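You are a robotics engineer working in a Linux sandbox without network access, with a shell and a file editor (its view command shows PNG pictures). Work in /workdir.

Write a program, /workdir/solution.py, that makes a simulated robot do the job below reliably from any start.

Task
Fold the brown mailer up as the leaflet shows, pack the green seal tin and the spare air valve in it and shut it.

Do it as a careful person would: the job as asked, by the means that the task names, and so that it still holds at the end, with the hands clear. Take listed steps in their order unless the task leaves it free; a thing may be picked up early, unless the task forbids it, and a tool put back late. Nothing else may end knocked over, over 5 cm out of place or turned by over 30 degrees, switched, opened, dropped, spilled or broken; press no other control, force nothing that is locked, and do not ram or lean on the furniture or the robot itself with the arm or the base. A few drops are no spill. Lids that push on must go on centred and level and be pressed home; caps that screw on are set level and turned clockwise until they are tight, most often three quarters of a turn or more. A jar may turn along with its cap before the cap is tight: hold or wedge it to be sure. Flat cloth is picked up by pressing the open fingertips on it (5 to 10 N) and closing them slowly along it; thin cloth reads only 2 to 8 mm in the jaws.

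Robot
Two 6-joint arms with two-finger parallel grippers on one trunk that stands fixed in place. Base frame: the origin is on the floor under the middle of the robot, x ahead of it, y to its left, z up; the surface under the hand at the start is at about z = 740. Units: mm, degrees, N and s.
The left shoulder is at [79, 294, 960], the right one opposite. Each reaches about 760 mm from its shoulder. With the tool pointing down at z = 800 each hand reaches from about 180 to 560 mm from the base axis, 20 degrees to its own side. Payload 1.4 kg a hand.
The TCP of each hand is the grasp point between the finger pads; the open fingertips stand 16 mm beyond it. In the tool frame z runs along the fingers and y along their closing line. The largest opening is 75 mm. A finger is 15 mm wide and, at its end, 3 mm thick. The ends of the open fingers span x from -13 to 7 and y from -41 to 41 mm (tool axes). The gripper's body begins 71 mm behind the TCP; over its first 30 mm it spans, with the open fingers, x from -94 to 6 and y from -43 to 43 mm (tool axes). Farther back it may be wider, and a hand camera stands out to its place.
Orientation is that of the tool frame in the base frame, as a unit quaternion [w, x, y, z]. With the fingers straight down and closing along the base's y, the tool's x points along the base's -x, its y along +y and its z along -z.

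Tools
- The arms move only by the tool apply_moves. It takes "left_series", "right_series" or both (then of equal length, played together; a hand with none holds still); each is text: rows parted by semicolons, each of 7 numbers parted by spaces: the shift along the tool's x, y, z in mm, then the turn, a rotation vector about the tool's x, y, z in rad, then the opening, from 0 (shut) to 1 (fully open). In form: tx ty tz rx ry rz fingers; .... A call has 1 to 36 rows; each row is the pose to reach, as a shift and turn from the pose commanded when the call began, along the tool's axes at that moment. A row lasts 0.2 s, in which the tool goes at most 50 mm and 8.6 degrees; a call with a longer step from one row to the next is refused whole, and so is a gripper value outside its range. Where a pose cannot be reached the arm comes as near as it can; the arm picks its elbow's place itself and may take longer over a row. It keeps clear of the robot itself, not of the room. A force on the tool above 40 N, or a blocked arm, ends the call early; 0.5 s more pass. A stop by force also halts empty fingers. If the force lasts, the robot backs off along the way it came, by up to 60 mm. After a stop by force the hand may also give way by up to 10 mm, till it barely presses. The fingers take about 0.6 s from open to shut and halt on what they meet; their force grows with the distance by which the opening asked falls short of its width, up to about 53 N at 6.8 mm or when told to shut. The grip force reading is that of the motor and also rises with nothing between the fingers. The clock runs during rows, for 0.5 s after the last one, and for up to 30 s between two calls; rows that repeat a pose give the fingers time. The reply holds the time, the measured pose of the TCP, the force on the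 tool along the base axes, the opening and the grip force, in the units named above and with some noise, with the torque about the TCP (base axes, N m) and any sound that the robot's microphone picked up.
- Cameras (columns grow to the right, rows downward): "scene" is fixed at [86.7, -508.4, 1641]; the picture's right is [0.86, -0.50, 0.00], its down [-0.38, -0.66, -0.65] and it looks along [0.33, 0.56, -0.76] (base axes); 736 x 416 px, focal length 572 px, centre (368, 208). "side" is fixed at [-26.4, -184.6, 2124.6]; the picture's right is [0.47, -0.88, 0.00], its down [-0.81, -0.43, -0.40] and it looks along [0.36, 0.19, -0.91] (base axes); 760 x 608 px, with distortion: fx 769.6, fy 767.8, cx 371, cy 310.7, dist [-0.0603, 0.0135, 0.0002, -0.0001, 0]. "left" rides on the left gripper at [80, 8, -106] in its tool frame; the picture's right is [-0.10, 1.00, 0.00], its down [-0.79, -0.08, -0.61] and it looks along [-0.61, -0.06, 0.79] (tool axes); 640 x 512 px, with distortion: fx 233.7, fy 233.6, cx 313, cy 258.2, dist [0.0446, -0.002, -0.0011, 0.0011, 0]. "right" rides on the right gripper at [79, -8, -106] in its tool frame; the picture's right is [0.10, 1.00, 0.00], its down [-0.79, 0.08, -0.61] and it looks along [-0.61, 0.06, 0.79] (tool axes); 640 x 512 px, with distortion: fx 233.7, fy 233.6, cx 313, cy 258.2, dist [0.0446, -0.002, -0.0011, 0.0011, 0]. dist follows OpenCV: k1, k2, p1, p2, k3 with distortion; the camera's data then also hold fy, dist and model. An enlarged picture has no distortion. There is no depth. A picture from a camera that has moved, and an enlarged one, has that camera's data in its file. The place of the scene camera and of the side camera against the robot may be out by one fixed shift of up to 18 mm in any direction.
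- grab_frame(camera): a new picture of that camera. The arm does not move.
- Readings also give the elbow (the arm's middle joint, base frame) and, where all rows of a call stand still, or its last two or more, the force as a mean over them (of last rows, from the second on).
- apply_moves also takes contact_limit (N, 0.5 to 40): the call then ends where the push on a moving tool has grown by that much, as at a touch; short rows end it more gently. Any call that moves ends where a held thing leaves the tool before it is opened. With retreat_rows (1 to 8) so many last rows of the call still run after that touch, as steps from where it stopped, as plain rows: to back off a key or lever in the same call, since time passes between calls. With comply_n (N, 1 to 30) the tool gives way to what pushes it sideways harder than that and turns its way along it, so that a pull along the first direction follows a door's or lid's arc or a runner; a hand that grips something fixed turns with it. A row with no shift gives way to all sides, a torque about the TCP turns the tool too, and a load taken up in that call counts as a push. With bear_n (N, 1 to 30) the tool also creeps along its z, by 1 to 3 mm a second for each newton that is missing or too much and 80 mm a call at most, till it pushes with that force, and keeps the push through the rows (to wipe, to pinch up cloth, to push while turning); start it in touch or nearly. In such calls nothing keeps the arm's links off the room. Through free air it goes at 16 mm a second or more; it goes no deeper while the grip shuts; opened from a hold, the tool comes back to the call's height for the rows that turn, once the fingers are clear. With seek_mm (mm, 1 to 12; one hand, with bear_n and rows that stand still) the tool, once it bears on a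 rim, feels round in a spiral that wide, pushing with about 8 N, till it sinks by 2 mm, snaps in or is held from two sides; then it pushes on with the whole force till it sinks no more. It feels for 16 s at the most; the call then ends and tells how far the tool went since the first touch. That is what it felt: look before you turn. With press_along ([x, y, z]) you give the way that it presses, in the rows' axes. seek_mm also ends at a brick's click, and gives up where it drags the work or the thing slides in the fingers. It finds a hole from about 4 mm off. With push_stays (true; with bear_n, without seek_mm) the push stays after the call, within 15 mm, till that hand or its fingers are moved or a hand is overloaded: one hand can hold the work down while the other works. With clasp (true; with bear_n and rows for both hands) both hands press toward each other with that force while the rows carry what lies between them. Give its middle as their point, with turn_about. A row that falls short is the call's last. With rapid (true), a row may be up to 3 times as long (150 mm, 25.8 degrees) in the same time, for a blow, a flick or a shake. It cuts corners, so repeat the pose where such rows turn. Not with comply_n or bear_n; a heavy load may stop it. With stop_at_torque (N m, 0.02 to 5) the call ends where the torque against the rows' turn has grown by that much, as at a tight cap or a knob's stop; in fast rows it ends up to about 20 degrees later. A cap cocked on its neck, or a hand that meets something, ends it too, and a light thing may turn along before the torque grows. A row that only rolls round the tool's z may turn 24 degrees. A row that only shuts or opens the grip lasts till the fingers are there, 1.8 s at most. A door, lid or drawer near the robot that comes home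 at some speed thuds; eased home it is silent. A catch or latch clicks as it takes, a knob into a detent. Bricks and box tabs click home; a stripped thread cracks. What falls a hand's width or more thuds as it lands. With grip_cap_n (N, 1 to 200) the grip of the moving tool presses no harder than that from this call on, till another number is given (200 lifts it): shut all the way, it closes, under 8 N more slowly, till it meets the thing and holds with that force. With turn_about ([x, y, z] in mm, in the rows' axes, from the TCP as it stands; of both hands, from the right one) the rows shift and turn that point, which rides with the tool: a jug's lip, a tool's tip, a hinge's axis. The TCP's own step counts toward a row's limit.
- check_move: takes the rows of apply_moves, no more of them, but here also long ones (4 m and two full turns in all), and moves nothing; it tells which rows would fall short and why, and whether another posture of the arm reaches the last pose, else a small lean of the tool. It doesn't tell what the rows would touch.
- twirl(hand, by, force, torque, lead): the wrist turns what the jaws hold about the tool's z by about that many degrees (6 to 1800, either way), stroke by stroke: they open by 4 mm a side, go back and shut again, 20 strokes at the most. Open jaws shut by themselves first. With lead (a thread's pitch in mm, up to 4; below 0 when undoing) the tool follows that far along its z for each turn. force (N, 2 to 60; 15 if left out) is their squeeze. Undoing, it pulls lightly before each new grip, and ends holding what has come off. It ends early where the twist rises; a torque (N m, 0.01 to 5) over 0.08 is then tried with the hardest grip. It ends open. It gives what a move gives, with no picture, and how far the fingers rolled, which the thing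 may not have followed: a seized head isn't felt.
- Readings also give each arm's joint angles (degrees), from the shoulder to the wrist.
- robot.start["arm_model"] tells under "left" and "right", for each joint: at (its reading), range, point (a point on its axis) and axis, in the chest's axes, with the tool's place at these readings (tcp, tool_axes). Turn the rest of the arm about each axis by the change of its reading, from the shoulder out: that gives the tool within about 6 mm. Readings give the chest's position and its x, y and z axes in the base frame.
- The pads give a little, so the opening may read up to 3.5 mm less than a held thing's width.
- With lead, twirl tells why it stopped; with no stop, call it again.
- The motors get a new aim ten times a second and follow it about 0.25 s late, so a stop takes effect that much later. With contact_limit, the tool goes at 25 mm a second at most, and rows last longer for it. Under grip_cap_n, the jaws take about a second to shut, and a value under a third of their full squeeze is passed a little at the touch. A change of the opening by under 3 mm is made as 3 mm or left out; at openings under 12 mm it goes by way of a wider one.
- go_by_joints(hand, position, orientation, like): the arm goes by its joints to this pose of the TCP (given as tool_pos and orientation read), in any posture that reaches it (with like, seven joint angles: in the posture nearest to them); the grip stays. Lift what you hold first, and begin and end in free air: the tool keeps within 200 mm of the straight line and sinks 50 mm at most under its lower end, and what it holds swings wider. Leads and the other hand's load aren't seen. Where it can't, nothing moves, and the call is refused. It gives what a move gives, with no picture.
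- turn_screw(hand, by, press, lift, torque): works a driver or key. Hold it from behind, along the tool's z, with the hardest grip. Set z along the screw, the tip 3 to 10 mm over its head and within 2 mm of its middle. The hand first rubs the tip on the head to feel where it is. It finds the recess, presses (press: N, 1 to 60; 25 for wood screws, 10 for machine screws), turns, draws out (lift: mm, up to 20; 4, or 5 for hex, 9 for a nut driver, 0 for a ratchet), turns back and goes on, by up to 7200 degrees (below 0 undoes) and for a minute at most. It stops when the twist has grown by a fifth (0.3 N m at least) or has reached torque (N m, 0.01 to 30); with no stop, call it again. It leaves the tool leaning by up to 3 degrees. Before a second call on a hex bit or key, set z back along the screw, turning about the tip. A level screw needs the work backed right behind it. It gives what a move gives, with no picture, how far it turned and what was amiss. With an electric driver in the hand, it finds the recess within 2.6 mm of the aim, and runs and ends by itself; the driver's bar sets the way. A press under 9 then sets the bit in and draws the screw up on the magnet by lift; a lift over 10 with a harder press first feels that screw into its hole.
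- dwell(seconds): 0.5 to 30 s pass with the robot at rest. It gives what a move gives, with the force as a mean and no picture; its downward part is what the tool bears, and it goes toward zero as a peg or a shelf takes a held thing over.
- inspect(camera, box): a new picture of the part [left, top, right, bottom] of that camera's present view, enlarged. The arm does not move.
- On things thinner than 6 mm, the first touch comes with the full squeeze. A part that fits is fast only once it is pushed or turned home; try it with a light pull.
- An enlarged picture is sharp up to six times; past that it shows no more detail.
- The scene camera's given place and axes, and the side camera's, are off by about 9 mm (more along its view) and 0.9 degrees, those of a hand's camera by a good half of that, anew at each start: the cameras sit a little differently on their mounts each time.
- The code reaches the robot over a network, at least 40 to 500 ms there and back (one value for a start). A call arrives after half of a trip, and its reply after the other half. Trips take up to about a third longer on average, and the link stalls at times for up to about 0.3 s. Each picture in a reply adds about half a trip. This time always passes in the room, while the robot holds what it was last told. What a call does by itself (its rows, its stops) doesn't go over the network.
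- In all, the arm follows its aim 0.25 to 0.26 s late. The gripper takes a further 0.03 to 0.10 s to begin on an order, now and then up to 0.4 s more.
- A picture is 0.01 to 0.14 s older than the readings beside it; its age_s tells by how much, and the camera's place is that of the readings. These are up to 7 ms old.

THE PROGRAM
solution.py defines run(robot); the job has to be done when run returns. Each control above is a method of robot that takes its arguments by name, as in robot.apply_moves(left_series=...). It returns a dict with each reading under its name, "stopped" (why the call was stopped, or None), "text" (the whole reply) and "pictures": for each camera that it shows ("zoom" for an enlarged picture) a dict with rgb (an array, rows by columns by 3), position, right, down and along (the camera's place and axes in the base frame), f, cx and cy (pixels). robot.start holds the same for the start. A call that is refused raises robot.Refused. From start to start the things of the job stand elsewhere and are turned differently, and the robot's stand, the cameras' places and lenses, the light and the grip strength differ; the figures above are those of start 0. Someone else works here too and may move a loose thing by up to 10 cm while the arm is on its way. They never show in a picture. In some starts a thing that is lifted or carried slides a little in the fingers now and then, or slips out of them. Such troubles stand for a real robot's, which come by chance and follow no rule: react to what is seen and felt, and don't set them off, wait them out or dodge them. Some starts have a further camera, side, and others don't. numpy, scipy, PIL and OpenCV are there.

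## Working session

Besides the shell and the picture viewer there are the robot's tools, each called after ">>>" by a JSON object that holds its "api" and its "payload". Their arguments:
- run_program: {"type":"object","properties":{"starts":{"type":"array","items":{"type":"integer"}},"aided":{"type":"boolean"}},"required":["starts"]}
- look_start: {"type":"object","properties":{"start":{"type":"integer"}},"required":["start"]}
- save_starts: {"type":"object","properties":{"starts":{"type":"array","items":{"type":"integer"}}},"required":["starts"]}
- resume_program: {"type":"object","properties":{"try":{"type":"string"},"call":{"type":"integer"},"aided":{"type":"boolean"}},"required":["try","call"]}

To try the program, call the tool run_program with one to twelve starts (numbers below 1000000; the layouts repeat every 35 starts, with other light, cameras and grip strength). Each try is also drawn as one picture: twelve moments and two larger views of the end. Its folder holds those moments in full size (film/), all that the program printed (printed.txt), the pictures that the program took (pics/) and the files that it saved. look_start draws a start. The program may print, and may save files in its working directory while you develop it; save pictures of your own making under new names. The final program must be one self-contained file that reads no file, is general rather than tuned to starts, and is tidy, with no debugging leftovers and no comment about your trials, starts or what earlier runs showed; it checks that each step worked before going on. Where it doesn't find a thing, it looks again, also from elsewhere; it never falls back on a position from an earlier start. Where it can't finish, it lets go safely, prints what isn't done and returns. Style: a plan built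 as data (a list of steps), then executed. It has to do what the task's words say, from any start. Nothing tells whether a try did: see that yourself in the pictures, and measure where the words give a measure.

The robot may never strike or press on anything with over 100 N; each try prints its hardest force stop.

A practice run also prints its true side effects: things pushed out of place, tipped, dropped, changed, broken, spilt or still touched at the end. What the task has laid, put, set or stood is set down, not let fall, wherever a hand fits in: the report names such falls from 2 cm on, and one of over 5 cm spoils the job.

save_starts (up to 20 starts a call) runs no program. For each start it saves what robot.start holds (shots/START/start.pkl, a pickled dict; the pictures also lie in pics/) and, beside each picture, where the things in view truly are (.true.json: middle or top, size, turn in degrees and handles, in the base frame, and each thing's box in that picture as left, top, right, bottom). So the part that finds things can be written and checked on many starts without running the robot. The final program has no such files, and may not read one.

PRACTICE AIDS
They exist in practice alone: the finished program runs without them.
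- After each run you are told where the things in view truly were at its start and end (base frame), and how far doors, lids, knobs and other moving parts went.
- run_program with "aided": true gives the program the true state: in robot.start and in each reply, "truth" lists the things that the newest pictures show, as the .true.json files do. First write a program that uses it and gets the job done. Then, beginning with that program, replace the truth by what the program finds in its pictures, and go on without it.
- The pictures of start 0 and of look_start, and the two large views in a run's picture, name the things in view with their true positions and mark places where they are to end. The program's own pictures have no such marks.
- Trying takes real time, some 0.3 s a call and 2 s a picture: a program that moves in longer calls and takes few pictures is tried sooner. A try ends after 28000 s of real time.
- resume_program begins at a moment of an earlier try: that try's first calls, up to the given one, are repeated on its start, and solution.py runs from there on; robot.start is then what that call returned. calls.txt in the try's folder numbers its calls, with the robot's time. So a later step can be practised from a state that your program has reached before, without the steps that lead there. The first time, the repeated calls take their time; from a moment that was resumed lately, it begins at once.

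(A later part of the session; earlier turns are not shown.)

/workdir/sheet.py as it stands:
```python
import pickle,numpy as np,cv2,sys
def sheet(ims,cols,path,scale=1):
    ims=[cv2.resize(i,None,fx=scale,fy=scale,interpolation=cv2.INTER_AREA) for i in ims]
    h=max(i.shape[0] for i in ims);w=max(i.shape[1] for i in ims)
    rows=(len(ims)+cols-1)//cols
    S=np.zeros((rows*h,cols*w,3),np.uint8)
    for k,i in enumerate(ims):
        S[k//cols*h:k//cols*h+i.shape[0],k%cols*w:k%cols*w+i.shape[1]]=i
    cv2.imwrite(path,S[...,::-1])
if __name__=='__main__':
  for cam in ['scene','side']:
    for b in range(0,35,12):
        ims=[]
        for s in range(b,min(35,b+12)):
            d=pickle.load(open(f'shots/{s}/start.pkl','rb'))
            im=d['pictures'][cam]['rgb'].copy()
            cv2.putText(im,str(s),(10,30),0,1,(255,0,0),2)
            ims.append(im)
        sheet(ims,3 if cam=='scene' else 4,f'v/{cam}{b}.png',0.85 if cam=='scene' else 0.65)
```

```bash
cd /workdir && sed -n 360,720p lib/h_job.py
```

```text
            middle[1] -= 10
        return middle

    def slider(self, hand, start, end):
        """The most upright fingers that reach both ends of a stroke; None if none do."""
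        toward = heading(self.body.arms[hand].shoulder - (start + end) / 2)
        for lean in (0, 4, 8, 12, 16):
            axes = frame(-level(toward) * sin(lean) - UP * cos(lean), level(180 + 10 * SIDE[hand]))
            if all(self.room.clearance(hand, Pose(point + height * UP, axes)) > 10 for point in (start, end) for height in (0, 30)):
                return axes

    def stroke_blank(self, shift, angle):
        """Presses both fingertips on the blank and slides it; where only one reaches, that one draws it along."""
        middle, parts = self.mailer.point(BLANK_MIDDLE), np.linspace(0, 1, 9)
        tracks = {hand: [middle + part * shift + 95 * level((part - 0.5) * angle - 90 * SIDE[hand]) for part in parts] for hand in HANDS}
        axes = {hand: self.slider(hand, track[0], track[-1]) for hand, track in tracks.items()}
        if any(each is None for each in axes.values()):
            track = [middle + 80 * unit(shift) + part * shift for part in parts]
            hand = LEFT if track[4][1] > 0 else RIGHT
            tracks, axes = {hand: track}, {hand: self.slider(hand, track[0], track[-1])}
            require(axes[hand] is not None, "the blank is out of reach")

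        def at(hand, point, height, push=(0, 0, 0)):
            return Pose(point + height * UP, axes[hand], 0, push=push)

        self.move({hand: at(hand, track[0], 30) for hand, track in tracks.items()}, step=35, swing=True)
        self.move({hand: [at(hand, track[0], 12), at(hand, track[0], 4, -8 * UP)]
                   + [at(hand, b, 4, 6 * unit(b - a) - 8 * UP) for a, b in zip(track, track[1:])] + [at(hand, track[-1], 4, -4 * UP)]
                   for hand, track in tracks.items()}, step=7)
        self.move({hand: at(hand, track[-1], 35) for hand, track in tracks.items()}, step=15)

    def turn_blank(self):
        """Slides and turns the blank till it lies before the robot with its lid to the right."""
        m, goal, share = self.mailer, Mailer(self.stations["blank"]), 0.55
        self.find_blank()
        for _ in range(14):
            rest = wrap(goal.place[2] - m.place[2])
            shift = (self.pivot() if abs(rest) > 25 else goal.point(BLANK_MIDDLE)) - m.point(BLANK_MIDDLE)
            if np.linalg.norm(shift) < 20 and abs(rest) < 6:
                return
            if shift[1] < -60:
                shift[0] = min(shift[0], 0)
            distance, yaw = np.linalg.norm(shift), m.place[2]
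            angle = np.clip(rest / share, -66, 66) if distance < 60 else 0
            self.stroke_blank(shift * min(1.2, 130 / distance), angle)
            self.find_blank()
            if abs(angle) > 15:
                share = np.clip(wrap(m.place[2] - yaw) / angle, 0.25, 0.9)
        raise Failed("the blank does not follow the fingers")

    def raise_back(self):
        """Pins the back wall and turns the rest of the blank up about its crease."""
        m, body = self.mailer, self.body
        m.tipped = True
        self.watch(*HANDS)
        self.locate("back")
        self.move({LEFT: lifter(m, -119, 60 + 165 * sin(m.angles["back"])), RIGHT: back_pin(m, 50)}, step=40, swing=True)
        self.move({RIGHT: [back_pin(m, 14), back_pin(m, 3, 4)]}, step=6)
        self.move({RIGHT: back_pin(m, 3, 19)}, step=3)
        for force in (12, 12, 14, 10, 14, 12, 12):
            self.locate("back")
            if m.angles["back"] < 3.5:
                self.pry_front_edge(force)
            elif self.scoop_front_edge():
                break
        else:
            raise Failed("the blank's front edge does not come up")

        def sweep(angle, force=3):
            return lifter_on_arc(m, angle, np.interp(angle, (90, 135), (85, 66)),
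                                 np.interp(angle, (60, 90, 135), (52, 35, 12)), along=force, lean=15)

        self.move({LEFT: [lifter_on_arc(m, 45, 105, 55, along=2, lean=15), lifter_on_arc(m, 65, 88, 52, along=2, lean=15)]}, step=12)
        self.move({LEFT: [sweep(angle) for angle in np.linspace(90, 133, 4)]}, step=15)
        body.wait(3)
        self.move({LEFT: [sweep(angle, 0) for angle in np.linspace(130, 70, 4)] + [lifter(m, -100, 120, 20)]}, step=20)
        self.move({LEFT: lifter(m, -180, 150, 10), RIGHT: [back_pin(m, 25), back_pin(m, 130, y=150, lean=25)]}, step=25)
        m.angles["back"] = 78
        self.watch(*HANDS)
        self.locate("back")
        require(m.angles["back"] > 55, "the base does not stay up")

    def pry_front_edge(self, force):
        """Lifts the front edge by the friction of a pad that pushes against it, so that it stays off the table."""
        m = self.mailer

        def flat(y, height, inward=0, press=0):
            return lifter(m, y, height, 8, inward, press, gap=70)

        def lifted(angle, push, radius=164.3):
            return lifter_on_arc(m, angle, radius, 8 + 0.8 * angle, push, floor=self.floor, gap=70)

        self.move({LEFT: flat(-124, 25)}, step=15)
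        self.move({LEFT: [flat(-124, 10), flat(-124, -2, press=2)]}, step=6)
        self.floor = m.local(self.body.pose(LEFT).tip)[2]
        self.move({LEFT: [flat(-113, self.floor - 2, 3, 4), flat(-113, self.floor - 3, force, 7), lifted(2, force)]}, step=3)
        self.move({LEFT: [lifted(angle, force) for angle in (8, 15, 22, 29, 36)]}, step=6)
        self.move({LEFT: [lifted(26, 6), lifted(16, 3), lifted(12, 0, 182)]}, step=10)

    def scoop_front_edge(self):
        m, floor = self.mailer, self.floor
        self.move({LEFT: lifter(m, -130, 25)}, step=15, hold=2)
        self.move({LEFT: [lifter(m, -123, 8), lifter(m, -119, floor + 1.5)]}, step=8)
        self.move({LEFT: [lifter(m, -110, floor + 1.5, 0, 4), lifter_on_arc(m, 6, 163, 10, 4, floor=floor),
                          lifter_on_arc(m, 14, 156, 30, 3, floor=floor)]}, step=5)
        self.move({LEFT: lifter_on_arc(m, 28, 135, 48, along=2, lean=10, floor=floor)}, step=12)
        m.angles["back"] = 25
        self.locate("back")
        if m.angles["back"] < 18:
            self.move({LEFT: lifter_on_arc(m, 20, 190, 10)}, step=15)
        return m.angles["back"] >= 18

    def raise_front(self):
        """Takes the front wall, brings the base down under it and creases it."""
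        m, hand = self.mailer, RIGHT
        self.watch(*HANDS)
        self.locate("back")

        def grip(angle, tipped=0, **more):
            return front_grip(m, hand, angle, tipped=tipped, **more)

        tipped = m.angles["back"]
        self.move({hand: grip(tipped, tipped, gap=50, up=100)}, step=25, swing=True)
        self.move({hand: grip(tipped, tipped, gap=50)}, step=20)
        self.body.settle(hand)
        self.move({hand: grip(tipped, tipped, gap=0)}, hold=3, grip_cap_n=FULL_GRIP)
        require(1 < self.body.gap(hand) < 5, "the front wall is not in the jaws")
        self.move({hand: [grip(90 - 4 * part, tipped * part) for part in np.linspace(1, 0, 7)[1:]]}, step=15)
        m.tipped = False
        self.move({hand: [grip(angle, press=4) for angle in (100, 112, 124, 138)]}, step=10)
        self.body.wait(8)
        self.move({hand: [grip(angle, press=2) for angle in (120, 100)] + [grip(HELD_FRONT, press=6)]}, step=15)
        m.angles.update(front=HELD_FRONT, back=62)
        self.locate("back")
        self.attach(hand)
        self.carry(LEFT, 30)

    def fold_ears(self, hand):
        m = self.mailer
        self.present(hand)

        def front(angle, radius=37, height=36, force=0):
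            return ear_pusher(m, hand, -1, angle, np.interp(angle, (0, 90), (12, 0)), 0, radius, height, force)

        def back_from_behind(angle):
            forward = np.interp(angle, (0, 60), (10, 25))
            return ear_pusher(m, hand, 1, angle, forward, -95, 22 + 6 * sin(angle), 22 + 10 * sin(angle), 3.5)

        def back(angle, radius=31, force=0):
            return ear_pusher(m, hand, 1, angle, np.interp(angle, (20, 90), (38, 21)), 9, radius, 28, force)

        self.move({hand: front(-25, height=90)}, step=35, swing=True)
        self.move({hand: [front(-25)] + [front(angle, force=2) for angle in range(0, 161, 20)]}, step=12)
        self.body.wait(4)
        self.move({hand: [front(130), front(100), front(65), front(55, 70, 70)]}, step=20)
        m.angles[hand + " front ear"] = 87
        self.follow()
        self.move({hand: [leaning(m, hand, (x, y, 22), 48, 10, -90) for x, y in ((185, 20), (170, 92), (112, 92))]}, step=20)
        self.move({hand: [back_from_behind(angle) for angle in range(0, 91, 18)]}, step=12)
        self.follow()
        self.move({hand: [leaning(m, hand, (165, 15, 40), 48, 30, -95), leaning(m, hand, (150, 48, 30), 48, 38, 5)]
                   + [back(angle, force=2.5) for angle in range(22, 163, 20)]}, step=12)
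        self.body.wait(3)
        self.move({hand: [back(130, 37), back(100, 37), back(75, 37), leaning(m, hand, (150, 10, 60), 48, 25, 10)]}, step=20)
        m.angles.update({hand + " back ear": 87, "back": 66})
        self.watch(hand)
        self.locate("back")

    def square_walls(self, hand):
        """Pinches both ears of one side and draws them down, which holds the front and back walls upright together."""
        m, other = self.mailer, OTHER[hand]
        self.present(hand)
        back = m.angles["back"]
        self.move({hand: ear_grip(m, hand, 19, 42, 26, back=back, off=90)}, step=30, swing=True)
        self.move({hand: ear_grip(m, hand, 19, 28, 26, back=back)}, step=12)
        self.body.settle(hand)
        self.move({hand: ear_grip(m, hand, 19, 28, back=back)}, hold=6, grip_cap_n=10)
        require(1 < self.body.gap(hand) < 5, "the back ear is not in the jaws")
        self.move({hand: [ear_grip(m, hand, 19, 28, back=angle, press=2) for angle in np.linspace(back, 93, 4)[1:]]}, step=5)
        upright = self.body.aimed(other).turned(m.point(FRONT_CREASE), about(m.axes[:, 0], m.angles["front"] - 91), push=(0, 0, -9))
        self.move({hand: ear_grip(m, hand, 19, 28, 20), other: upright}, hold=2, grip_cap_n=FULL_GRIP)
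        m.angles.update(front=91, back=82)
        self.move({hand: ear_grip(m, hand, 10, 29, 20)}, step=8)
        self.body.settle(hand)
        self.move({hand: ear_grip(m, hand, 10, 29)}, hold=6, grip_cap_n=10)
        self.move({hand: [ear_grip(m, hand, 10, 24, press=3), ear_grip(m, hand, 10, 19, press=7)]}, step=2)
        self.move({hand: ear_grip(m, hand, 10, 19, press=7)}, hold=3, grip_cap_n=FULL_GRIP)
        m.angles["back"] = 91
        self.release_front(91)
        self.attach(hand)
        self.watch(other)
        self.locate("back")
        require(m.angles["back"] > 85, "the back wall is not upright")

    def raise_side(self, hand):
        """Lifts the box to get a fingertip under the side flap, and pushes the flap upright."""
        m, other = self.mailer, OTHER[hand]
        held = self.body.aimed(other)
        self.move({hand: straddle(m, hand, 250, 70, 52), other: held.moved(42 * UP)}, step=30, swing=True)
        self.move({hand: straddle(m, hand, 240, 12, 52)}, step=15)
        self.body.settle(hand)
        self.move({hand: straddle(m, hand, 200, 12, 52)}, step=10)
        self.move({hand: side_raiser(m, hand, 11, 52, 0, 1), other: held.moved(10 * UP)}, step=7)
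        self.move({hand: side_raiser(m, hand, 15, 52, 0, 1), other: held}, step=3)
        self.move({hand: [side_raiser(m, hand, *row) for row in SIDE_RAISING]}, step=10)

    def roll_side(self, hand):
        """Rolls the inner wall over the ears and down."""
        m = self.mailer
        self.move({hand: [side_roller(m, hand, *row) for row in SIDE_ROLLING]}, step=7)
        m.angles.update({hand + " outer": 89, hand + " top": 90, hand + " inner": 12, hand + " front ear": 89, hand + " back ear": 89})
        self.locate()
        for row in SIDE_SETTING:
            self.move({hand: side_roller(m, hand, *row)}, step=4)

    def click_side(self, hand):
        """Squeezes the inner wall against the outer one, and strokes it down in a slackening grip till its tab clicks."""
        m, body, clicks = self.mailer, self.body, self.body.clicks

        def grip(height, gap=0, press=0):
            return side_grip(m, hand, height, gap, press, 30, -12)

        for _ in range(7):
            self.move({hand: grip(31, 20)}, step=5, hold=1, grip_cap_n=FULL_GRIP)
            self.move({hand: grip(35)}, step=2, hold=3)
            for squeeze, height in ((16, 28), (10, 24), (7, 20), (4, 17)):
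                if body.clicks == clicks and 6 < body.gap(hand) < 12:
                    self.move({hand: grip(height, press=7)}, step=1.5, hold=3, grip_cap_n=squeeze)
            if body.clicks > clicks:
                self.move({hand: body.pose(hand).moved(gap=30)}, hold=3, grip_cap_n=FULL_GRIP)
                m.angles.update({hand + " outer": 90, hand + " top": 85, hand + " inner": 95, "front": 89, "back": 90})
                return self.locked.append(hand)
        raise Failed("the side wall's tab has not clicked")

    def lock_side(self, hand):
        other = OTHER[hand]
        self.present(hand)
        self.raise_side(hand)
        self.roll_side(hand)

    def finish_side(self, hand):
        other = OTHER[hand]
        self.click_side(hand)
        if len(self.locked) == 1:
            held = self.holder
            self.hold_side(hand, near=True)
            held, self.holder = self.holder, held
            self.release_side(other)
            self.holder = held
            self.watch(other)
            self.locate()
        else:
            self.move({hand: self.body.aimed(hand).moved(self.mailer.axes @ (0, -42, 75))}, step=20)
            self.carry("wings")
            self.release_side(other)

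    def hold_lid(self, hand):
        """Pinches lid and flap together at their crease, and leans on the box through them."""
        m = self.mailer
        self.bring("wings")
        self.locate("lid")
        self.move({hand: lid_grip(m, hand, 0, 50, 100, 45, 36)}, step=30, swing=True)
        self.move({hand: lid_grip(m, hand, 0, -8, 55, 35, 36)}, step=15)
        self.body.settle(hand)
        self.move({hand: lid_grip(m, hand, 0, -8, 55, 35, 0)}, hold=3, grip_cap_n=FULL_GRIP)
        require(1 < self.body.gap(hand) < 5, "the lid is not in the jaws")
        self.move({hand: lid_grip(m, hand, 0, -8, 55, 35, press=7)}, step=5)
        self.attach(hand)

    def fold_wing(self, hand):
        m, other = self.mailer, OTHER[hand]
        self.hold_lid(other)
        self.move({hand: wing_pusher(m, hand, 0, 90, 20)}, step=30, swing=True)
        self.follow()
        self.move({hand: wing_pusher(m, hand, 0, behind=20)}, step=15)
        self.move({hand: [wing_pusher(m, hand, angle, force=3) for angle in range(0, 161, 20)]}, step=10)
        self.body.wait(5)
        self.move({hand: [wing_pusher(m, hand, angle) for angle in (130, 100, 70)] + [wing_pusher(m, hand, 50, 80)]}, step=15)
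        self.follow()
        self.holder = None
        self.move({other: lid_grip(m, other, 0, -8, 55, 35)}, step=5)
        self.move({other: lid_grip(m, other, 0, -8, 55, 35, 30)}, hold=2)
        self.move({other: [lid_grip(m, other, 0, 50, 100, 45), lid_grip(m, other, 0, 40, 170, 45)]}, step=25)
        m.angles[hand + " wing"] = 90
        self.watch(*HANDS)
        self.locate(hand + " wing")
        require(m.angles[hand + " wing"] > 84, "the wing springs back too far")

    def fold_flap(self, hand):
        m = self.mailer
        self.bring("flap")
        self.locate("lid", "flap")

        def grip(angle, gap=None, press=0, up=24, x=30):
            return lid_grip(m, hand, angle, up, x, 30, gap, press)

        start = max(m.angles["flap"], 0)
        self.move({hand: grip(start, 36, up=65, x=70)}, step=30, swing=True)
        self.move({hand: grip(start, 36)}, step=15)
        self.body.settle(hand)
        self.move({hand: grip(start, 0)}, hold=3, grip_cap_n=FULL_GRIP)
        require(1 < self.body.gap(hand) < 5, "the flap is not in the jaws")
        self.move({hand: [grip(angle, press=8) for angle in np.linspace(start, 80, 5)]}, step=10)
        self.body.wait(3)
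        self.move({hand: [grip(65, press=4), grip(50, press=2)]}, step=10)
        self.move({hand: grip(50, 24)}, hold=2)
        self.move({hand: grip(50, up=80, x=62)}, step=20)
        m.angles["flap"] = 46
        self.watch(hand)
        self.locate("lid", "flap")
        require(m.angles["flap"] > 30, "the flap springs back too far")

    def tuck_flap(self, hand):
        """Wedges lid and flap in the jaws, and swings them down till the flap is behind the front wall."""
        m, body = self.mailer, self.body
        self.watch(*HANDS)
        self.locate("lid", "flap")
        lid, flap = m.angles["lid"], m.angles["flap"]
        self.move({hand: roof_grip(m, hand, lid, flap, 44, above=25)}, step=25, swing=True)
        self.move({hand: roof_grip(m, hand, lid, flap, 44, above=4)}, step=10)
        body.settle(hand)
        self.move({hand: [roof_grip(m, hand, max(lid, row[0]), *row[1:], press=4)
                          for row in ((2, 68, 46), (4, 88, 48), (8, 105, 44), (14, 120))]}, step=6)
        self.move({hand: body.aimed(hand).moved(gap=body.gap(hand) - 4, push=(0, 0, -4))}, hold=2)
        m.angles.update(lid=26, flap=120)
        self.locate("lid", "flap")
        pose, hinge = body.pose(hand), m.point(LID_CREASE)
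        self.move({hand: [pose.turned(hinge, about(m.axes[:, 0], angle - m.angles["lid"]), push=(0, 0, -3))
                          for angle in np.linspace(m.angles["lid"], 72, 7)[1:]]}, step=6)
        self.move({hand: body.pose(hand).moved(gap=60)}, hold=2)
        self.move({hand: body.aimed(hand).moved(55 * UP)}, step=15)
        m.angles.update(lid=72, flap=102)
        self.watch(hand)
        self.locate("lid", "flap")
        require(m.angles["lid"] > 60 and m.angles["flap"] > 90, "the flap is not behind the front wall")

    def press_lid(self, hand):
        m = self.mailer
        self.watch(*HANDS)
        self.locate("lid")

        def at(height, press=0):
            return m.tool(hand, (0, -25, height), (-0.4, 0.2, -1), (1, -1, 0), 0, (0, 0, -press))

        self.move({hand: at(125)}, step=25, swing=True)
        self.move({hand: [at(68, 2), at(64, 5)]}, step=6, hold=2)
        self.move({hand: at(130)}, step=15)
        m.angles.update(lid=90, flap=89)
        self.watch(hand)
        self.body.wait(3)
        self.locate("lid")
        require(m.angles["lid"] > 86, "the lid does not stay shut")
```

```bash
cd /workdir && ls runs | tail -8; cat runs/102_start0/log.txt | cut -c1-230 | sed -n 1,80p; cat sm.py lg.sh x/tr.py
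```

```text
100_start17
101_start17
102_start0
102_start1
102_start3
102_start5
102_start6
102_start8
   0    0 == 0 find the blank and calibrate
  45   80  miss [0.6 1.5 0.6 1.1 1.1 0.9 1.  0.6 1.2 2.  0.6 1.  0.9 2.2 1.2 0.9 1.7 1.3] room 249.0 [606. 166. 740.] 12.0 [[410, -45, 183], [415, -130, -89], [415, -5, -90], [415, -5, -89], [437, -17, -109]] blank [ 434.8   28.4 
  45   80 == 1 make room: the valve
  47   84  find valve [586.0, -223.0] err [ 1.8 -6. ] 3
  49   85  find valve [586.0, -223.0] err [ 3.3 -4.2] 3
  68  115  find valve [394.0, -429.0] err [-0. -4.] 3
  69  119 == 2 make room: the tin
  71  121  find tin [399.0, 383.0] err [4.  0.6] 
  72  125 == 3 turn the blank
  76  125  loc find_blank:998 [ 429   30 -123] err [ 6.4 -2.3 -0. ]   mis 0.01 0.2s 
  84  142  loc find_blank:998 [ 370  -61 -125] err [ 5.4 -1.1 -0.4]   mis 0.00 0.2s 
  92  159  loc find_blank:998 [ 427  -68 -155] err [ 5.5 -2.5 -0.3]   mis 0.01 0.2s 
 100  175  loc find_blank:998 [ 437  -49 -175] err [ 5.2 -1.5 -0.4]   mis 0.01 0.2s 
 108  188  loc find_blank:998 [ 403  -42 -177] err [ 4.4 -1.7  0.1]   mis 0.01 0.2s 
 108  188 == 4 raise the back wall
 111  192  loc raise_back:1363 [ 403  -42 -177] err [ 4.8 -2.  -0.3] back=-0(-0)  mis 0.01 0.3s 
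 116  200  loc raise_back:1368 [ 403  -42 -177] err [ 3.2 -3.7 -0.4] back=-0(-2)  mis 0.00 0.2s 
 123  214  loc raise_back:1368 [ 403  -42 -177] err [ 4.3 -2.7 -0.4] back=8(-1)  mis 0.00 0.3s 
 129  223  loc scoop_front_edge:1415 [ 402  -43 -177] err [ 2.3 -6.5  0.2] front=6 back=29(-1)  mis 0.00 0.3s 
 137  242  loc raise_back:1387 [ 420  -52 -178] err [ 4.9 -2.3 -0.4] back=72(-0)  mis 0.01 0.3s 
 137  242 == 5 raise the front wall
 139  242  loc raise_front:1424 [ 420  -52 -178] err [ 4.7 -2.2 -0.4] back=72(-0)  mis 0.01 0.3s 
 152  273  loc raise_front:1441 [ 425  -43 -178] err [ 2.9 -2.3  0.1] front=87 back=56(-0)  mis 0.01 0.2s 
 156  280  loc carry:1079 [ 402 -125  -89] err [ 4.8 -3.2  0.2] front=89 back=57  mis 0.01 0.2s 
 156  280 == 6 fold the left ears in
 168  319  loc fold_ears:1474 [ 401 -124  -88] err [ 4.8 -2.9  0.2] LFE=86 front=89 LBE=84 back=60(-0)  mis 0.01 0.3s 
 168  319 == 7 fold the right ears in
 172  324  loc carry:1079 [407  -1 -90] err [ 4.9 -1.9  0.1] LFE=86 front=90 LBE=84 back=60  mis 0.01 0.2s 
 178  332  loc hold_front:1106 [407   0 -90] err [ 6.3 -2.1  0. ] LFE=86 front=80 LBE=84  mis 0.03 0.3s 
 188  343  loc hold_front:1116 [409  -1 -90] err [ 4.7 -1.1  0.5] LFE=86 front=86 LBE=84 back=61  mis 0.01 0.2s 
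 200  383  loc fold_ears:1474 [405  -1 -91] err [ 5.4 -1.3  0.3] LFE=86 front=86 RFE=82 LBE=84 back=62(-1) RBE=82  mis 0.01 0.3s 
 200  383 == 8 hold both walls upright
 223  418  loc square_walls:1499 [406   0 -89] err [ 4.  -2.2 -0.8] LFE=86 front=92 RFE=90 LBE=84 back=82(-1) RBE=90  mis 0.04 0.3s 
 223  418 PRINT hold both walls upright: the back wall is not upright
 227  426 PRINT NOT DONE 8 hold both walls upright
# usage: sm.py RUN : the troubles of each try
import sys,glob,re
for d in sorted(glob.glob(f'runs/{sys.argv[1]}*')):
    L=open(d+'/log.txt').read().split('\n'); out=[]; step=''
    for l in L:
        l=re.sub(r' +',' ',l).replace('[ ','[').strip()
        if ' == ' in l: step=l.split(' == ')[1].split()[0]+'@'+l.split()[0]; continue
        if any(k in l for k in ('STOP','PRINT','SHORT','LIMIT','FITFAIL','thud','crack')) or ('BAD' in l and len(sys.argv)>2):
            l=re.sub(r' [LR][FB]E=(89|9[012])| [LR]O=90| [LR]T=8\d(\(.\d+\))?| [LR]I=(9\d|10\d)| \(the readings.*| [0-9.]+s','',l)
            out.append(f'  [{step}] {l[:170]}')
    print(d.split('/')[1],f"bad {sum('BAD' in l for l in L)}"); print('\n'.join(out[:int(sys.argv[2]) if len(sys.argv)>2 else 8]))
#!/bin/bash
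# usage: lg.sh [n-last-runs] : compact logs
for d in $(ls -d runs/* | tail -${1:-1}); do echo "## $d"; cut -c1-230 $d/log.txt | sed -E 's/ [LR][FB]E=(89|9[012])//g; s/  +/ /g; s/\[ /[/g; s/ [0-9.]+s *$//'; done
TRACE={'click_side','lock_side'}; TRACE_PIC='scene'; TRACE_NAMES=(*SIDEN(RIGHT)[:5],*SIDEN(LEFT)[:5],'front','back','lid','left wing','right wing')
_st=st
def st(tag,*names,pic=None):
    if pic: SPY.grab_frame(camera=pic)
    _st(tag,*[n for n in names if n in SPY.truth and abs(SPY.truth[n]['now'])>2.5])
```

View /workdir/start0/pics/000_scene.png

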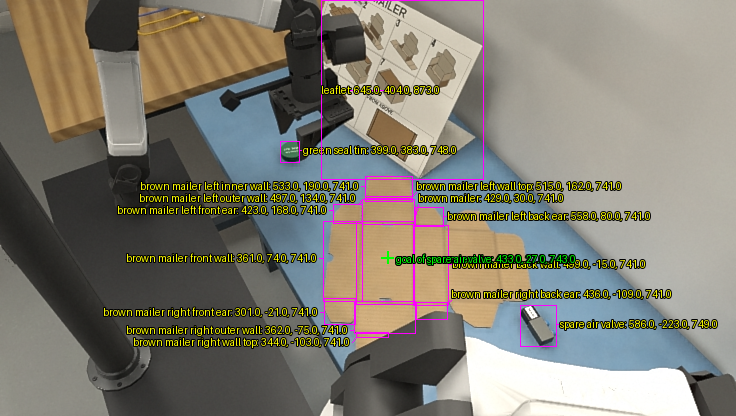

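```bash
cd /workdir && for k in 1 3 5 6; do echo "#### $k"; cut -c1-200 runs/102_start$k/log.txt | sed -E 's/ [LR][FB]E=(89|9[012])//g; s/  +/ /g; s/\[ /[/g; s/ [0-9.]+s( BAD)? *$/\1/' | grep -v "find_blank\| find " | awk '/== 4 /{p=1} p||/miss/'; done
```

```text
#### 1
 45 73 miss [0.9 1.9 0.8 1.1 1.2 1.8 1.5 0.8 1.1 2.2 1. 1.3 1.1 2. 1.5 0.6 1.7 1.8] room 240.0 [597. 154. 740.] 0.0 [[410, -45, 183], [415, -130, -86], [415, -5, -90], [415, -5, -89], [437, -17,
 141 228 == 4 raise the back wall
 143 228 loc raise_back:1363 [432 -49 -179] err [-3.1 -0.5 0. ] back=-0(-0) mis 0.01
 148 237 loc raise_back:1368 [432 -49 -179] err [-4.6 -0.9 -0.3] back=0(-2) mis 0.00
 155 250 loc raise_back:1368 [432 -48 -179] err [-4.7 -0.5 -0.2] back=0(-1) mis 0.00
 162 262 loc raise_back:1368 [432 -48 -179] err [-4.5 -0.1 -0.2] back=0(-1) mis 0.00
 169 275 loc raise_back:1368 [432 -48 -179] err [-4.4 -0.3 -0.2] back=6(-1) mis 0.00
 175 283 loc scoop_front_edge:1415 [432 -49 -179] err [-10.3 -5.8 -0.6] back=16(+1) mis 0.01
 178 286 loc raise_back:1368 [432 -49 -179] err [-5.5 14.2 -3. ] back=5(+13) mis 0.03 BAD
 184 294 PRINT raise the back wall: the mailer is not in view
 191 304 loc raise_back:1363 [422 -92 -179] err [-3.7 -1. -0.3] back=6(-0) mis 0.00
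 196 311 loc raise_back:1368 [423 -92 180] err [-5. -2.7 -0.1] back=6(-4) mis 0.00
 203 324 loc raise_back:1368 [423 -92 180] err [-4.6 1.5 0.2] back=14(+1) mis 0.01
 209 333 loc scoop_front_edge:1415 [423 -92 180] err [-12. -5.2 0.8] front=3 back=34(-0) mis 0.01
 217 350 loc raise_back:1387 [415 -100 -178] err [-3.2 -0.5 0.1] back=75(+0) mis 0.00
 217 350 == 5 raise the front wall
 219 350 loc raise_front:1424 [415 -100 -178] err [-4.4 0.3 0.2] back=75(+0) mis 0.00
 228 366 STOP raise_front:1437 stopped in row 8 (right hand): the force on the tool passed its limit at 45 N (the readings are from after the
 228 366 PRINT raise the front wall: stopped in row 8 (right hand): the force on the tool passed its limit at 45 N (the readings are from after the stop); the commanded pose is now the measured one
 235 375 loc raise_front:1424 [389 -196 -159] err [-14.4 26.2 -3.1] front=62(-62) back=67(-58) tilt 61 mis 0.12 BAD
 235 375 PRINT raise the front wall: the mailer does not look as it should
 242 383 loc raise_front:1424 [389 -196 -159] err [-14.1 27.8 -3.7] front=62(-62) back=67(-58) tilt 61 mis 0.13 BAD
 242 383 PRINT raise the front wall: the mailer does not look as it should
 246 390 PRINT NOT DONE 5 raise the front wall
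#### 3
 45 76 miss [1. 1.9 0.9 1.5 1. 1.3 1.3 1.1 1.1 1.5 0.7 0.8 1. 1.6 1. 0.9 1.9 1.6] room 282.0 [582. 166. 740.] -2.999999999999986 [[410, -45, 183], [408, -145, -87], [415, -5, -90], [415, -5, -
 120 195 == 4 raise the back wall
 123 198 loc raise_back:1363 [415 -36 -170] err [-7.7 -11. -1.1] back=-0(-0) mis 0.01
 128 206 loc raise_back:1368 [415 -36 -170] err [-9.6 -11.6 -1.3] back=-0(-2) mis 0.00 BAD
 135 219 loc raise_back:1368 [415 -36 -170] err [-8.5 -11.1 -1.1] back=8(-1) mis 0.00
 141 228 loc scoop_front_edge:1415 [413 -37 -169] err [-13.5 -14.9 -1.3] back=17(+0) mis 0.01 BAD
 144 231 loc raise_back:1368 [413 -37 -169] err [-10.9 -2.1 -3.1] back=6(+8) mis 0.03 BAD
 150 239 loc scoop_front_edge:1415 [413 -37 -169] err [-23.6 4.4 -2.2] back=8(+8) mis 0.03 BAD
 153 242 loc raise_back:1368 [413 -37 -169] err [-16.7 -1.4 -2.4] back=8(+6) mis 0.02 BAD
 159 250 loc scoop_front_edge:1415 [413 -37 -169] err [-24.2 3.9 -2. ] back=8(+8) mis 0.03 BAD
 162 253 loc raise_back:1368 [413 -37 -169] err [-15. -2.5 -2.4] back=8(+6) mis 0.02 BAD
 168 262 loc scoop_front_edge:1415 [413 -37 -169] err [-23.1 2.8 -2. ] back=9(+7) mis 0.02 BAD
 171 265 loc raise_back:1368 [413 -37 -169] err [-15. -3.6 -2.3] back=9(+5) mis 0.02 BAD
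 177 273 loc scoop_front_edge:1415 [413 -36 -169] err [-20.5 1.2 -2.2] back=9(+7) mis 0.02 BAD
 180 276 loc raise_back:1368 [413 -36 -169] err [-16. -3.4 -2.2] back=9(+5) mis 0.02 BAD
 186 285 loc scoop_front_edge:1415 [413 -36 -169] err [-22.6 3.1 -2.3] back=9(+8) mis 0.02 BAD
 187 287 PRINT raise the back wall: the blank's front edge does not come up
 194 297 loc raise_back:1363 [411 -79 -168] err [-8.6 -10.7 -1.3] back=8(+0) mis 0.00
 199 305 loc raise_back:1368 [411 -79 -168] err [-14.6 -13.4 -0.8] back=8(-3) mis 0.00 BAD
 205 314 loc scoop_front_edge:1415 [411 -79 -168] err [-10.8 -24.5 -4. ] back=10(-2) mis 0.01 BAD
 208 316 loc raise_back:1368 [411 -79 -168] err [-17.1 -14.6 -0.2] back=6(-3) mis 0.01 BAD
 214 325 loc scoop_front_edge:1415 [411 -78 -168] err [-9.5 -20.4 -3.3] back=10(-2) mis 0.01 BAD
 217 328 loc raise_back:1368 [411 -78 -168] err [-12.8 -16.1 -1.6] back=6(-2) mis 0.00 BAD
 223 336 loc scoop_front_edge:1415 [411 -78 -168] err [-3.9 6.7 -12.5] back=12(+6) mis 0.06 BAD
 226 339 loc raise_back:1368 [411 -78 -168] err [-12.4 6.1 -3.9] back=6(+9) mis 0.04 BAD
 232 348 loc scoop_front_edge:1415 [411 -78 -168] err [-5. 8.6 -9.8] back=6(+12) mis 0.05 BAD
 240 366 loc raise_back:1387 [407 -66 -169] err [-8.3 -11.6 -1.2] back=7(+0) mis 0.00 BAD
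 240 366 PRINT raise the back wall: the base does not stay up
 247 374 loc raise_back:1363 [407 -66 -169] err [-8.4 -12.4 -1.2] back=7(+0) mis 0.00 BAD
 252 383 loc raise_back:1368 [407 -66 -169] err [-12.4 -7.3 -2. ] back=7(+8) mis 0.02 BAD
 258 391 loc scoop_front_edge:1415 [405 -69 -168] err [-1.7 -15.7 -4.2] front=5 back=30(+0) mis 0.00 BAD
 266 410 loc raise_back:1387 [433 -76 -172] err [-6.9 -12.3 -1.8] back=74(-2) mis 0.01 BAD
 266 410 == 5 raise the front wall
 268 410 loc raise_front:1424 [433 -76 -172] err [-7. -12.8 -1.7] back=74(-1) mis 0.01 BAD
 281 439 loc raise_front:1441 [432 -81 -173] err [-8.5 -10.1 -1.8] front=86 back=58(-0) mis 0.02
 285 445 loc carry:1079 [414 -136 -87] err [-9.8 -11.8 -1.1] front=88 back=59 mis 0.00 BAD
 285 445 == 6 fold the left ears in
 297 483 loc fold_ears:1474 [412 -138 -86] err [-10.4 -10. -1.1] front=88 LFE=96(-9) back=62(-0) LBE=84 mis 0.00 BAD
 297 483 == 7 fold the right ears in
 301 488 loc carry:1079 [421 2 -90] err [-7.6 -9.7 -1.7] front=89 LFE=96(-9) back=62 LBE=84 mis 0.01
 307 495 loc hold_front:1106 [420 -1 -92] err [-5.7 -10.4 -1. ] front=80 LFE=96 LBE=84 mis 0.02
 317 506 loc hold_front:1116 [420 1 -91] err [-6.2 -10.2 -0.9] front=86 LFE=96 back=62 LBE=84 mis 0.00
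 329 544 loc fold_ears:1474 [418 0 -92] err [-7.1 -8.8 -0.9] front=87 RFE=88 LFE=96 back=59(-1) RBE=86 LBE=84 mis 0.00
 329 544 == 8 hold both walls upright
 352 578 loc square_walls:1499 [418 4 -90] err [-6.5 -12. -1.8] front=91 LFE=96 back=89(-1) LBE=84 mis 0.03
 352 578 == 9 roll the left side in
 356 583 loc carry:1079 [419 -132 -84] err [-11. -11.9 -1.8] front=91 LFE=96 back=89 mis 0.03 BAD
 368 601 loc roll_side:1519 [418 -131 -83] err [-12.3 -12. -1.6] front=91 LFE=96 LO=85 LT=94 LI=12 mis 0.02 BAD
 371 606 == 10 lock the left side
 376 615 HEAR click_side:1535 heard: click
 389 630 loc finish_side:1558 [419 -130 -83] err [-9.6 -9.6 -1.1] front=91 RFE=88 LO=90 back=89 LT=80 LI=100 mis 0.00
 389 630 == 11 roll the right side in
 393 634 loc carry:1079 [420 -2 -90] err [-6.4 -8.7 -1.4] front=91 RFE=88 LO=90 back=89 LT=83 LI=97 mis 0.01
 405 654 loc roll_side:1519 [418 -2 -91] err [-8. -9.2 -1.2] front=91 RO=86 RT=91 RI=11 LO=90 LT=91 LI=89 mis 0.02
 408 658 == 12 lock the right side
 415 670 HEAR click_side:1535 heard: click
 422 679 loc carry:1079 [423 1 -88] err [-6.3 -8.6 -1.4] front=90 RT=81 RI=98 LO=90 back=89 LT=95(-12) LI=86(+9) mis 0.01
 424 683 == 13 pack the valve
 427 686 loc bring:1084 [422 1 -88] err [-5.4 -9.8 -1.1] RO=90 RT=81 RI=98 LO=90 LT=94(-13) LI=86(+10) mis 0.03
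 446 713 loc pack:1296 [422 1 -88] err [-5.5 -10.7 -1.1] front=90 RO=90 RT=81 RI=98 back=89 LT=94(-13) mis 0.02
 452 723 == 14 pack the tin
 455 726 loc bring:1084 [422 1 -88] err [-5.5 -10.4 -1.1] RO=90 RT=81 RI=98 LO=90 LT=94(-15) LI=86(+10) mis 0.03
 474 750 loc pack:1296 [423 -12 -91] err [-5.6 -9.7 -0.9] front=90 RT=81 RI=98 LO=90 back=90 LT=94(-17) LI=86(+10) mis 0.01
 480 761 == 15 fold the right wing
 483 764 loc bring:1084 [423 -12 -91] err [-5.8 -10.3 -1. ] RO=90 RT=81 RI=98 LO=90 LT=94(-19) LI=86(+10) mis 0.03
 485 764 loc hold_lid:1568 [423 -12 -91] err [-6.3 -10.2 -1. ] RO=90 RT=81 RI=98 LO=90 LT=94(-21) LI=86(+10) mis 0.03
 506 807 loc fold_wing:1593 [424 -11 -90] err [-6.9 -10.4 -1.6] RO=90 RT=81 RI=98 LO=90 LT=94(-22) LI=86(+10) RW=95(+3) mis 0.03
 506 807 == 16 fold the left wing
 508 807 loc bring:1084 [424 -11 -90] err [-7.1 -10.3 -1.5] RO=90 RT=81 RI=98 LO=90 LT=94(-23) LI=86(+10) RW=95 mis 0.03
 510 807 loc hold_lid:1568 [424 -11 -90] err [-7. -10.4 -1.5] RO=90 RT=81 RI=98 LO=90 LT=94(-24) LI=86(+10) RW=95 mis 0.03
 529 848 loc fold_wing:1593 [422 -11 -90] err [-6.3 -10.7 -1.1] RO=90 RT=81(-9) RI=98 LO=90 LT=94(-24) LI=86(+10) LW=94(+2) RW=95 mis 0.02
 529 848 == 17 fold the tuck flap
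 531 848 loc bring:1084 [422 -11 -90] err [-6.2 -10.6 -1. ] RO=90 RT=81(-10) RI=98 LO=90 LT=94(-24) LI=86(+10) LW=94 RW=95 mis 0.02
 533 848 loc hold_front:1106 [422 -11 -90] err [-6.3 -10.7 -1. ] RO=90 RT=81(-10) RI=98 LO=90 LT=94(-24) LI=86(+10) LW=94 RW=95 mis 0.02
 543 860 loc hold_front:1116 [420 -14 -90] err [-9.5 -9.8 -1.3] front=90 RO=90 RT=81(-10) RI=98 back=90 LT=94(-25) LI=86(+10) RW=95 tilt 3 mis 0.01
 547 864 loc carry:1079 [441 -10 -109] err [-8. -10. -1.9] front=90 RO=90 RT=81(-9) RI=98 back=90 LT=94(-23) LI=86(+10) RW=95 mis 0.01
 553 870 loc bring:1090 [437 -12 -111] err [-5.8 -10.3 -1.4] front=89 RO=90 RT=81(-10) RI=98 LO=90 LT=94(-25) LI=86(+10) LW=94 RW=95 mis 0.02
 555 870 loc fold_flap:1599 [437 -12 -111] err [-5.9 -10.3 -1.3] front=89 RO=90 RT=81(-11) RI=98 LO=90 LT=94(-24) LI=86(+10) LW=94 RW=95 mis 0.02
 570 896 loc fold_flap:1617 [441 -11 -109] err [-7.3 -10.8 -1.7] front=89 RO=90 RT=81(-13) RI=98 LO=90 LT=94(-24) LI=86(+10) LW=94(+8) RW=95 mis 0.02
 570 896 == 18 tuck the flap in
 572 896 loc tuck_flap:1624 [441 -11 -109] err [-7.5 -10.7 -1.6] front=89 RO=90 RT=81(-14) RI=98 LO=90 LT=94(-24) LI=86(+10) LW=94(+9) RW=95 mis 0.02
 582 910 loc tuck_flap:1633 [439 -10 -109] err [-6.8 -10.1 -1.7] front=89 RO=90 RT=81(-14) RI=98 back=91 LT=94(-24) LW=94(+11) lid=17(+0) RW=95 flap=127(+0) mis 0.01
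 588 922 loc tuck_flap:1641 [446 -20 -105] err [-7.4 -10.5 -0.9] RO=90 RT=82(-15) RI=98 LO=90 LT=93(-24) LI=86(+10) LW=94(+10) RW=90 flap=64(-3) mis 0.02
 588 922 PRINT tuck the flap in: the flap is not behind the front wall
 595 930 loc tuck_flap:1624 [446 -20 -105] err [-7.5 -10.1 -0.9] RO=90 RT=82(-15) RI=98 LO=90 LT=93(-23) LI=86(+10) LW=94(+10) RW=90 flap=64(-4) mis 0.02
 605 942 loc tuck_flap:1633 [461 -22 -107] err [-6.2 -11.7 -1. ] front=91 RO=90 RT=82(-15) RI=98 back=90 LT=93(-23) LW=94(+10) lid=46(+1) RW=90 flap=83(+0) mis 0.01
 611 950 loc tuck_flap:1641 [462 -23 -107] err [-7.1 -11.2 -1.1] RO=90 RT=82(-16) RI=98 LO=90 LT=93(-23) LW=94(+10) lid=39(+1) RW=90 flap=73(-1) mis 0.02
 611 950 PRINT tuck the flap in: the flap is not behind the front wall
 618 959 loc tuck_flap:1624 [462 -23 -107] err [-6.8 -11.3 -0.9] RO=90 RT=82(-16) RI=98 LO=90 LT=93(-23) LI=86(+10) LW=94(+10) RW=90 flap=73(-1) mis 0.02
 628 971 loc tuck_flap:1633 [473 -26 -106] err [-5.4 -11. -1.3] front=91 RO=90 RT=82(-16) RI=98 back=91 LT=93(-22) LW=94(+10) lid=54(-0) RW=90 flap=87(+0) mis 0.01
 634 979 loc tuck_flap:1641 [471 -30 -106] err [-6.7 -11.8 -1.2] RO=90 RT=82(-16) RI=98 LO=90 LT=93(-22) LI=86(+10) LW=94(+10) RW=90 flap=73(-1) mis 0.02
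 634 979 PRINT tuck the flap in: the flap is not behind the front wall
 638 986 PRINT NOT DONE 18 tuck the flap in
#### 5
 45 77 miss [0.9 1.3 0.8 1. 0.9 1.2 1.1 1.6 1.1 1.8 0.6 1.1 1.3 1.5 1.2 0.8 1.3 2.4] room 290.7 [576. 148. 740.] 6.000000000000014 [[410, -45, 183], [407, -136, -83], [415, -5, -90], [415, -5, -8
 107 176 == 4 raise the back wall
 110 179 loc raise_back:1363 [423 -43 -179] err [-1. 2. 0.] back=-0(-0) mis 0.00
 115 187 loc raise_back:1368 [424 -42 -179] err [-2.8 1.4 -0.3] back=-0(-2) mis 0.00
 122 200 loc raise_back:1368 [424 -42 -179] err [-3.1 2.2 -0.1] back=6(-1) mis 0.00
 128 209 loc scoop_front_edge:1415 [424 -42 -179] err [-7.1 -3. -0.8] back=16(+1) mis 0.00
 131 212 loc raise_back:1368 [424 -42 -179] err [-3.2 16.9 -2.9] back=5(+14) mis 0.03 BAD
 137 221 loc scoop_front_edge:1415 [424 -42 -179] err [8.5 26.3 -6.8] back=5(+15) mis 0.03 BAD
 145 239 loc raise_back:1387 [438 -19 174] err [-1.2 1.8 0.1] back=6(-0) mis 0.00
 145 239 PRINT raise the back wall: the base does not stay up
 152 248 loc raise_back:1363 [438 -19 174] err [-1.4 1.6 0.1] back=6(-0) mis 0.00
 157 255 loc raise_back:1368 [438 -19 174] err [-2.4 1.9 0. ] back=6(-1) mis 0.00
 163 264 loc scoop_front_edge:1415 [437 -19 174] err [-4.5 1.7 0.1] front=6 back=32(+1) mis 0.00
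 171 282 loc raise_back:1387 [442 -21 174] err [-0.5 1.2 -0.3] back=71(+0) mis 0.00
 171 282 == 5 raise the front wall
 173 282 loc raise_front:1424 [442 -21 174] err [-0.6 1.2 -0.3] back=71(+0) mis 0.00
 173 282 LIMIT raise_front:1430 right joint 4 [49.9 57.8 26.8 96.1 -31.6 49.6]
 174 288 SHORT raise_front:1430 right hand out of reach, approached as far as the arm can: row 15 (row 15: joint 4 at its end (1 is at the shoulder); short by 15.0 mm and 5.0 degrees)
 174 288 LIMIT raise_front:1431 right joint 4 [49.5 52.5 40.5 87.4 -31.6 49.2]
 186 312 loc raise_front:1441 [447 -10 175] err [-4.4 3. -0.5] front=89 back=56(-1) mis 0.01
 190 319 loc carry:1079 [404 -146 -80] err [-2.2 0.2 -0.1] front=95 back=56 mis 0.00
 190 319 == 6 fold the left ears in
 203 357 loc fold_ears:1474 [407 -149 -80] err [-2.8 1.4 -0.3] LFE=15(+72) front=95 LBE=83 back=61(-1) mis 0.00
 203 357 == 7 fold the right ears in
 207 362 loc carry:1079 [404 -6 -87] err [-2.4 1.1 -0.5] LFE=15(+72) front=99 LBE=83 back=61 mis 0.00
 214 371 loc hold_front:1106 [402 -6 -86] err [-0.1 1.4 -0.5] LFE=15(+73) front=81 LBE=83 mis 0.01
 224 382 loc hold_front:1116 [402 -5 -86] err [-1.5 1.5 0.4] LFE=15(+73) front=87 LBE=83 back=61 mis 0.00
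 236 421 loc fold_ears:1474 [393 -6 -87] err [-1.3 2.7 -0.2] LFE=15(+73) front=88 LBE=83 back=55(-0) RFE=75(+12) RBE=83 mis 0.00
 236 421 == 8 hold both walls upright
 240 425 loc carry:1079 [411 -5 -89] err [-0.5 1.6 -0.4] LFE=15(+73) front=90 LBE=83 back=57 RFE=75(+12) RBE=83 mis 0.00
 261 457 loc square_walls:1499 [408 -5 -89] err [-3.4 0.9 -0.7] LFE=15(+73) front=93 LBE=83 back=69(-1) RFE=83 mis 0.01
 261 457 PRINT hold both walls upright: the back wall is not upright
 265 464 PRINT NOT DONE 8 hold both walls upright
#### 6
 45 75 miss [1.3 1.5 0.6 1. 0.8 1.8 1.2 0.7 0.8 1.8 0.7 1.1 0.7 0.6 1.3 0.3 2.1 1.8] room 258.0 [513. 247. 740.] -2.999999999999986 [[410, -45, 183], [415, -130, -89], [415, -5, -90], [392, -4, -
 126 209 == 4 raise the back wall
 129 211 loc raise_back:1363 [418 -38 -177] err [-6.1 -5.3 -0.5] back=-0(-0) mis 0.01
 134 219 loc raise_back:1368 [418 -38 -177] err [-7. -6.8 -0.8] back=0(-2) mis 0.00
 141 232 loc raise_back:1368 [418 -38 -177] err [-5. -3.7 -0.6] back=7(+2) mis 0.01
 147 241 loc scoop_front_edge:1415 [418 -39 -177] err [3.1 -10.1 -4.1] back=17(+2) mis 0.00 BAD
 155 259 loc raise_back:1387 [447 -50 179] err [-6.4 -5.9 -0.4] back=71(-0) mis 0.01
 155 259 == 5 raise the front wall
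 157 259 loc raise_front:1424 [447 -50 179] err [-6.6 -5.9 -0.4] back=71(-0) mis 0.01
 170 287 loc raise_front:1441 [451 -45 178] err [-9.9 -5.3 -0.2] back=56(-0) front=88 mis 0.01
 174 294 loc carry:1079 [412 -124 -90] err [-7.3 -7.3 -0.3] back=56 front=90 mis 0.00
 174 294 == 6 fold the left ears in
 186 332 loc fold_ears:1474 [412 -124 -90] err [-7.2 -6.4 -0.1] LBE=80(+9) back=61(-1) LFE=82 front=91 mis 0.00
 186 332 == 7 fold the right ears in
 190 336 loc carry:1079 [418 2 -91] err [-6.4 -6.8 -0.5] LBE=80(+10) back=61 LFE=82 front=92 mis 0.01
 196 343 loc hold_front:1106 [419 1 -92] err [-4.9 -4.9 -0.3] LBE=80 LFE=82(+8) front=80 mis 0.05
 203 351 loc hold_front:1116 [424 -1 -92] err [-7. -4.3 -0.2] LBE=80 back=61 LFE=82(+9) front=85 mis 0.01
 215 389 loc fold_ears:1474 [421 -1 -93] err [-6.5 -4.9 -0.5] LBE=80 back=63(-1) LFE=82(+9) front=86 RBE=81 RFE=76(+11) mis 0.01
 215 389 == 8 hold both walls upright
 235 418 SHORT release_front:1127 left hand out of reach, approached as far as the arm can: row 2 (row 2: the arm would meet the other arm; short by 4.0 mm and 0.0 degrees)
 239 421 loc square_walls:1499 [422 0 -92] err [-10.1 -8.5 -0.9] LBE=80 back=71(-1) LFE=82(+9) front=91 RFE=88 mis 0.01
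 239 421 PRINT hold both walls upright: the back wall is not upright
 243 428 PRINT NOT DONE 8 hold both walls upright
```

```bash
cd /workdir && cat x/pry.py; cat ed.py; cat sh.py; ls runs/102_start5 runs/102_start5/pics | head -40 | tr '\n' ' '; ls x
```

```text
TRACE={'pry_front_edge','scoop_front_edge'}; TRACE_PIC='right'
def st(tag,*names,pic=None):
    b, m = JOB.body, JOB.mailer; h = LEFT
    F=(vec(*b.reply[h + '_wrist_force']) @ m.axes).round().astype(int)
    P=Mailer(SPY.place(True))
    log(tag[:1]+tag[-4:], P.local(b.pose(h).tip).round(1), f"F{F}", *[f"{n}={SPY.truth[n]['now']:.1f}" for n in ('back','front')], (m.local(P.point((0,0,0))))[:2].round(1))
def sub(f,a,b,n=1):
    f={'A':'a_math','B':'b_arm','C':'c_view','D':'d_mailer','E':'e_eyes','F':'f_poses','G':'g_room','H':'h_job','I':'i_plan','V':'dev'}.get(f,f); f=f'/workdir/lib/{f}.py' if '.' not in f else f
    s=open(f).read(); assert s.count(a)>=1 and (n==0 or s.count(a)==n),(f,s.count(a),a); open(f,'w').write(s.replace(a,b))
# usage: sh.py run cols scale name1 name2 ...
import sys,cv2,glob
from sheet import sheet
run,cols,scale=sys.argv[1],int(sys.argv[2]),float(sys.argv[3]); ims=[]
run=glob.glob(f'runs/{run}*')[0]
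for n in sys.argv[4:]:
    f=sorted(glob.glob(f'{run}/pics/{n}*.png')+glob.glob(f'{run}/{n}*.png'))[0]; im=cv2.imread(f)[...,::-1].copy(); cv2.putText(im,n,(8,28),0,.9,(255,0,0),2); ims.append(im)
sheet(ims,cols,'v/s.png',scale)
runs/102_start5: calls.txt ck_0.pkl ck_1.pkl ck_2.pkl ck_3.pkl ck_4.pkl ck_5.pkl ck_6.pkl ck_7.pkl ck_8.pkl film film.png locates.pkl log.txt pics printed.txt solution.py  runs/102_start5/pics: 000_left.json 000_left.png 000_right.json 000_right.png 000_scene.json 000_scene.png 000_side.json 000_side.png 004_left.json 004_left.png 005_right.json 005_right.png 006_scene.json 006_scene.png 010_left.json 010_left.png 012_left.json 012_left.png 015_left.json 015_left.png a1.py
b1.py
j1.py
j2.py
k1.py
p1.py
p2.py
p3.py
pry.py
tab.py
tr.py
tr5.py
```

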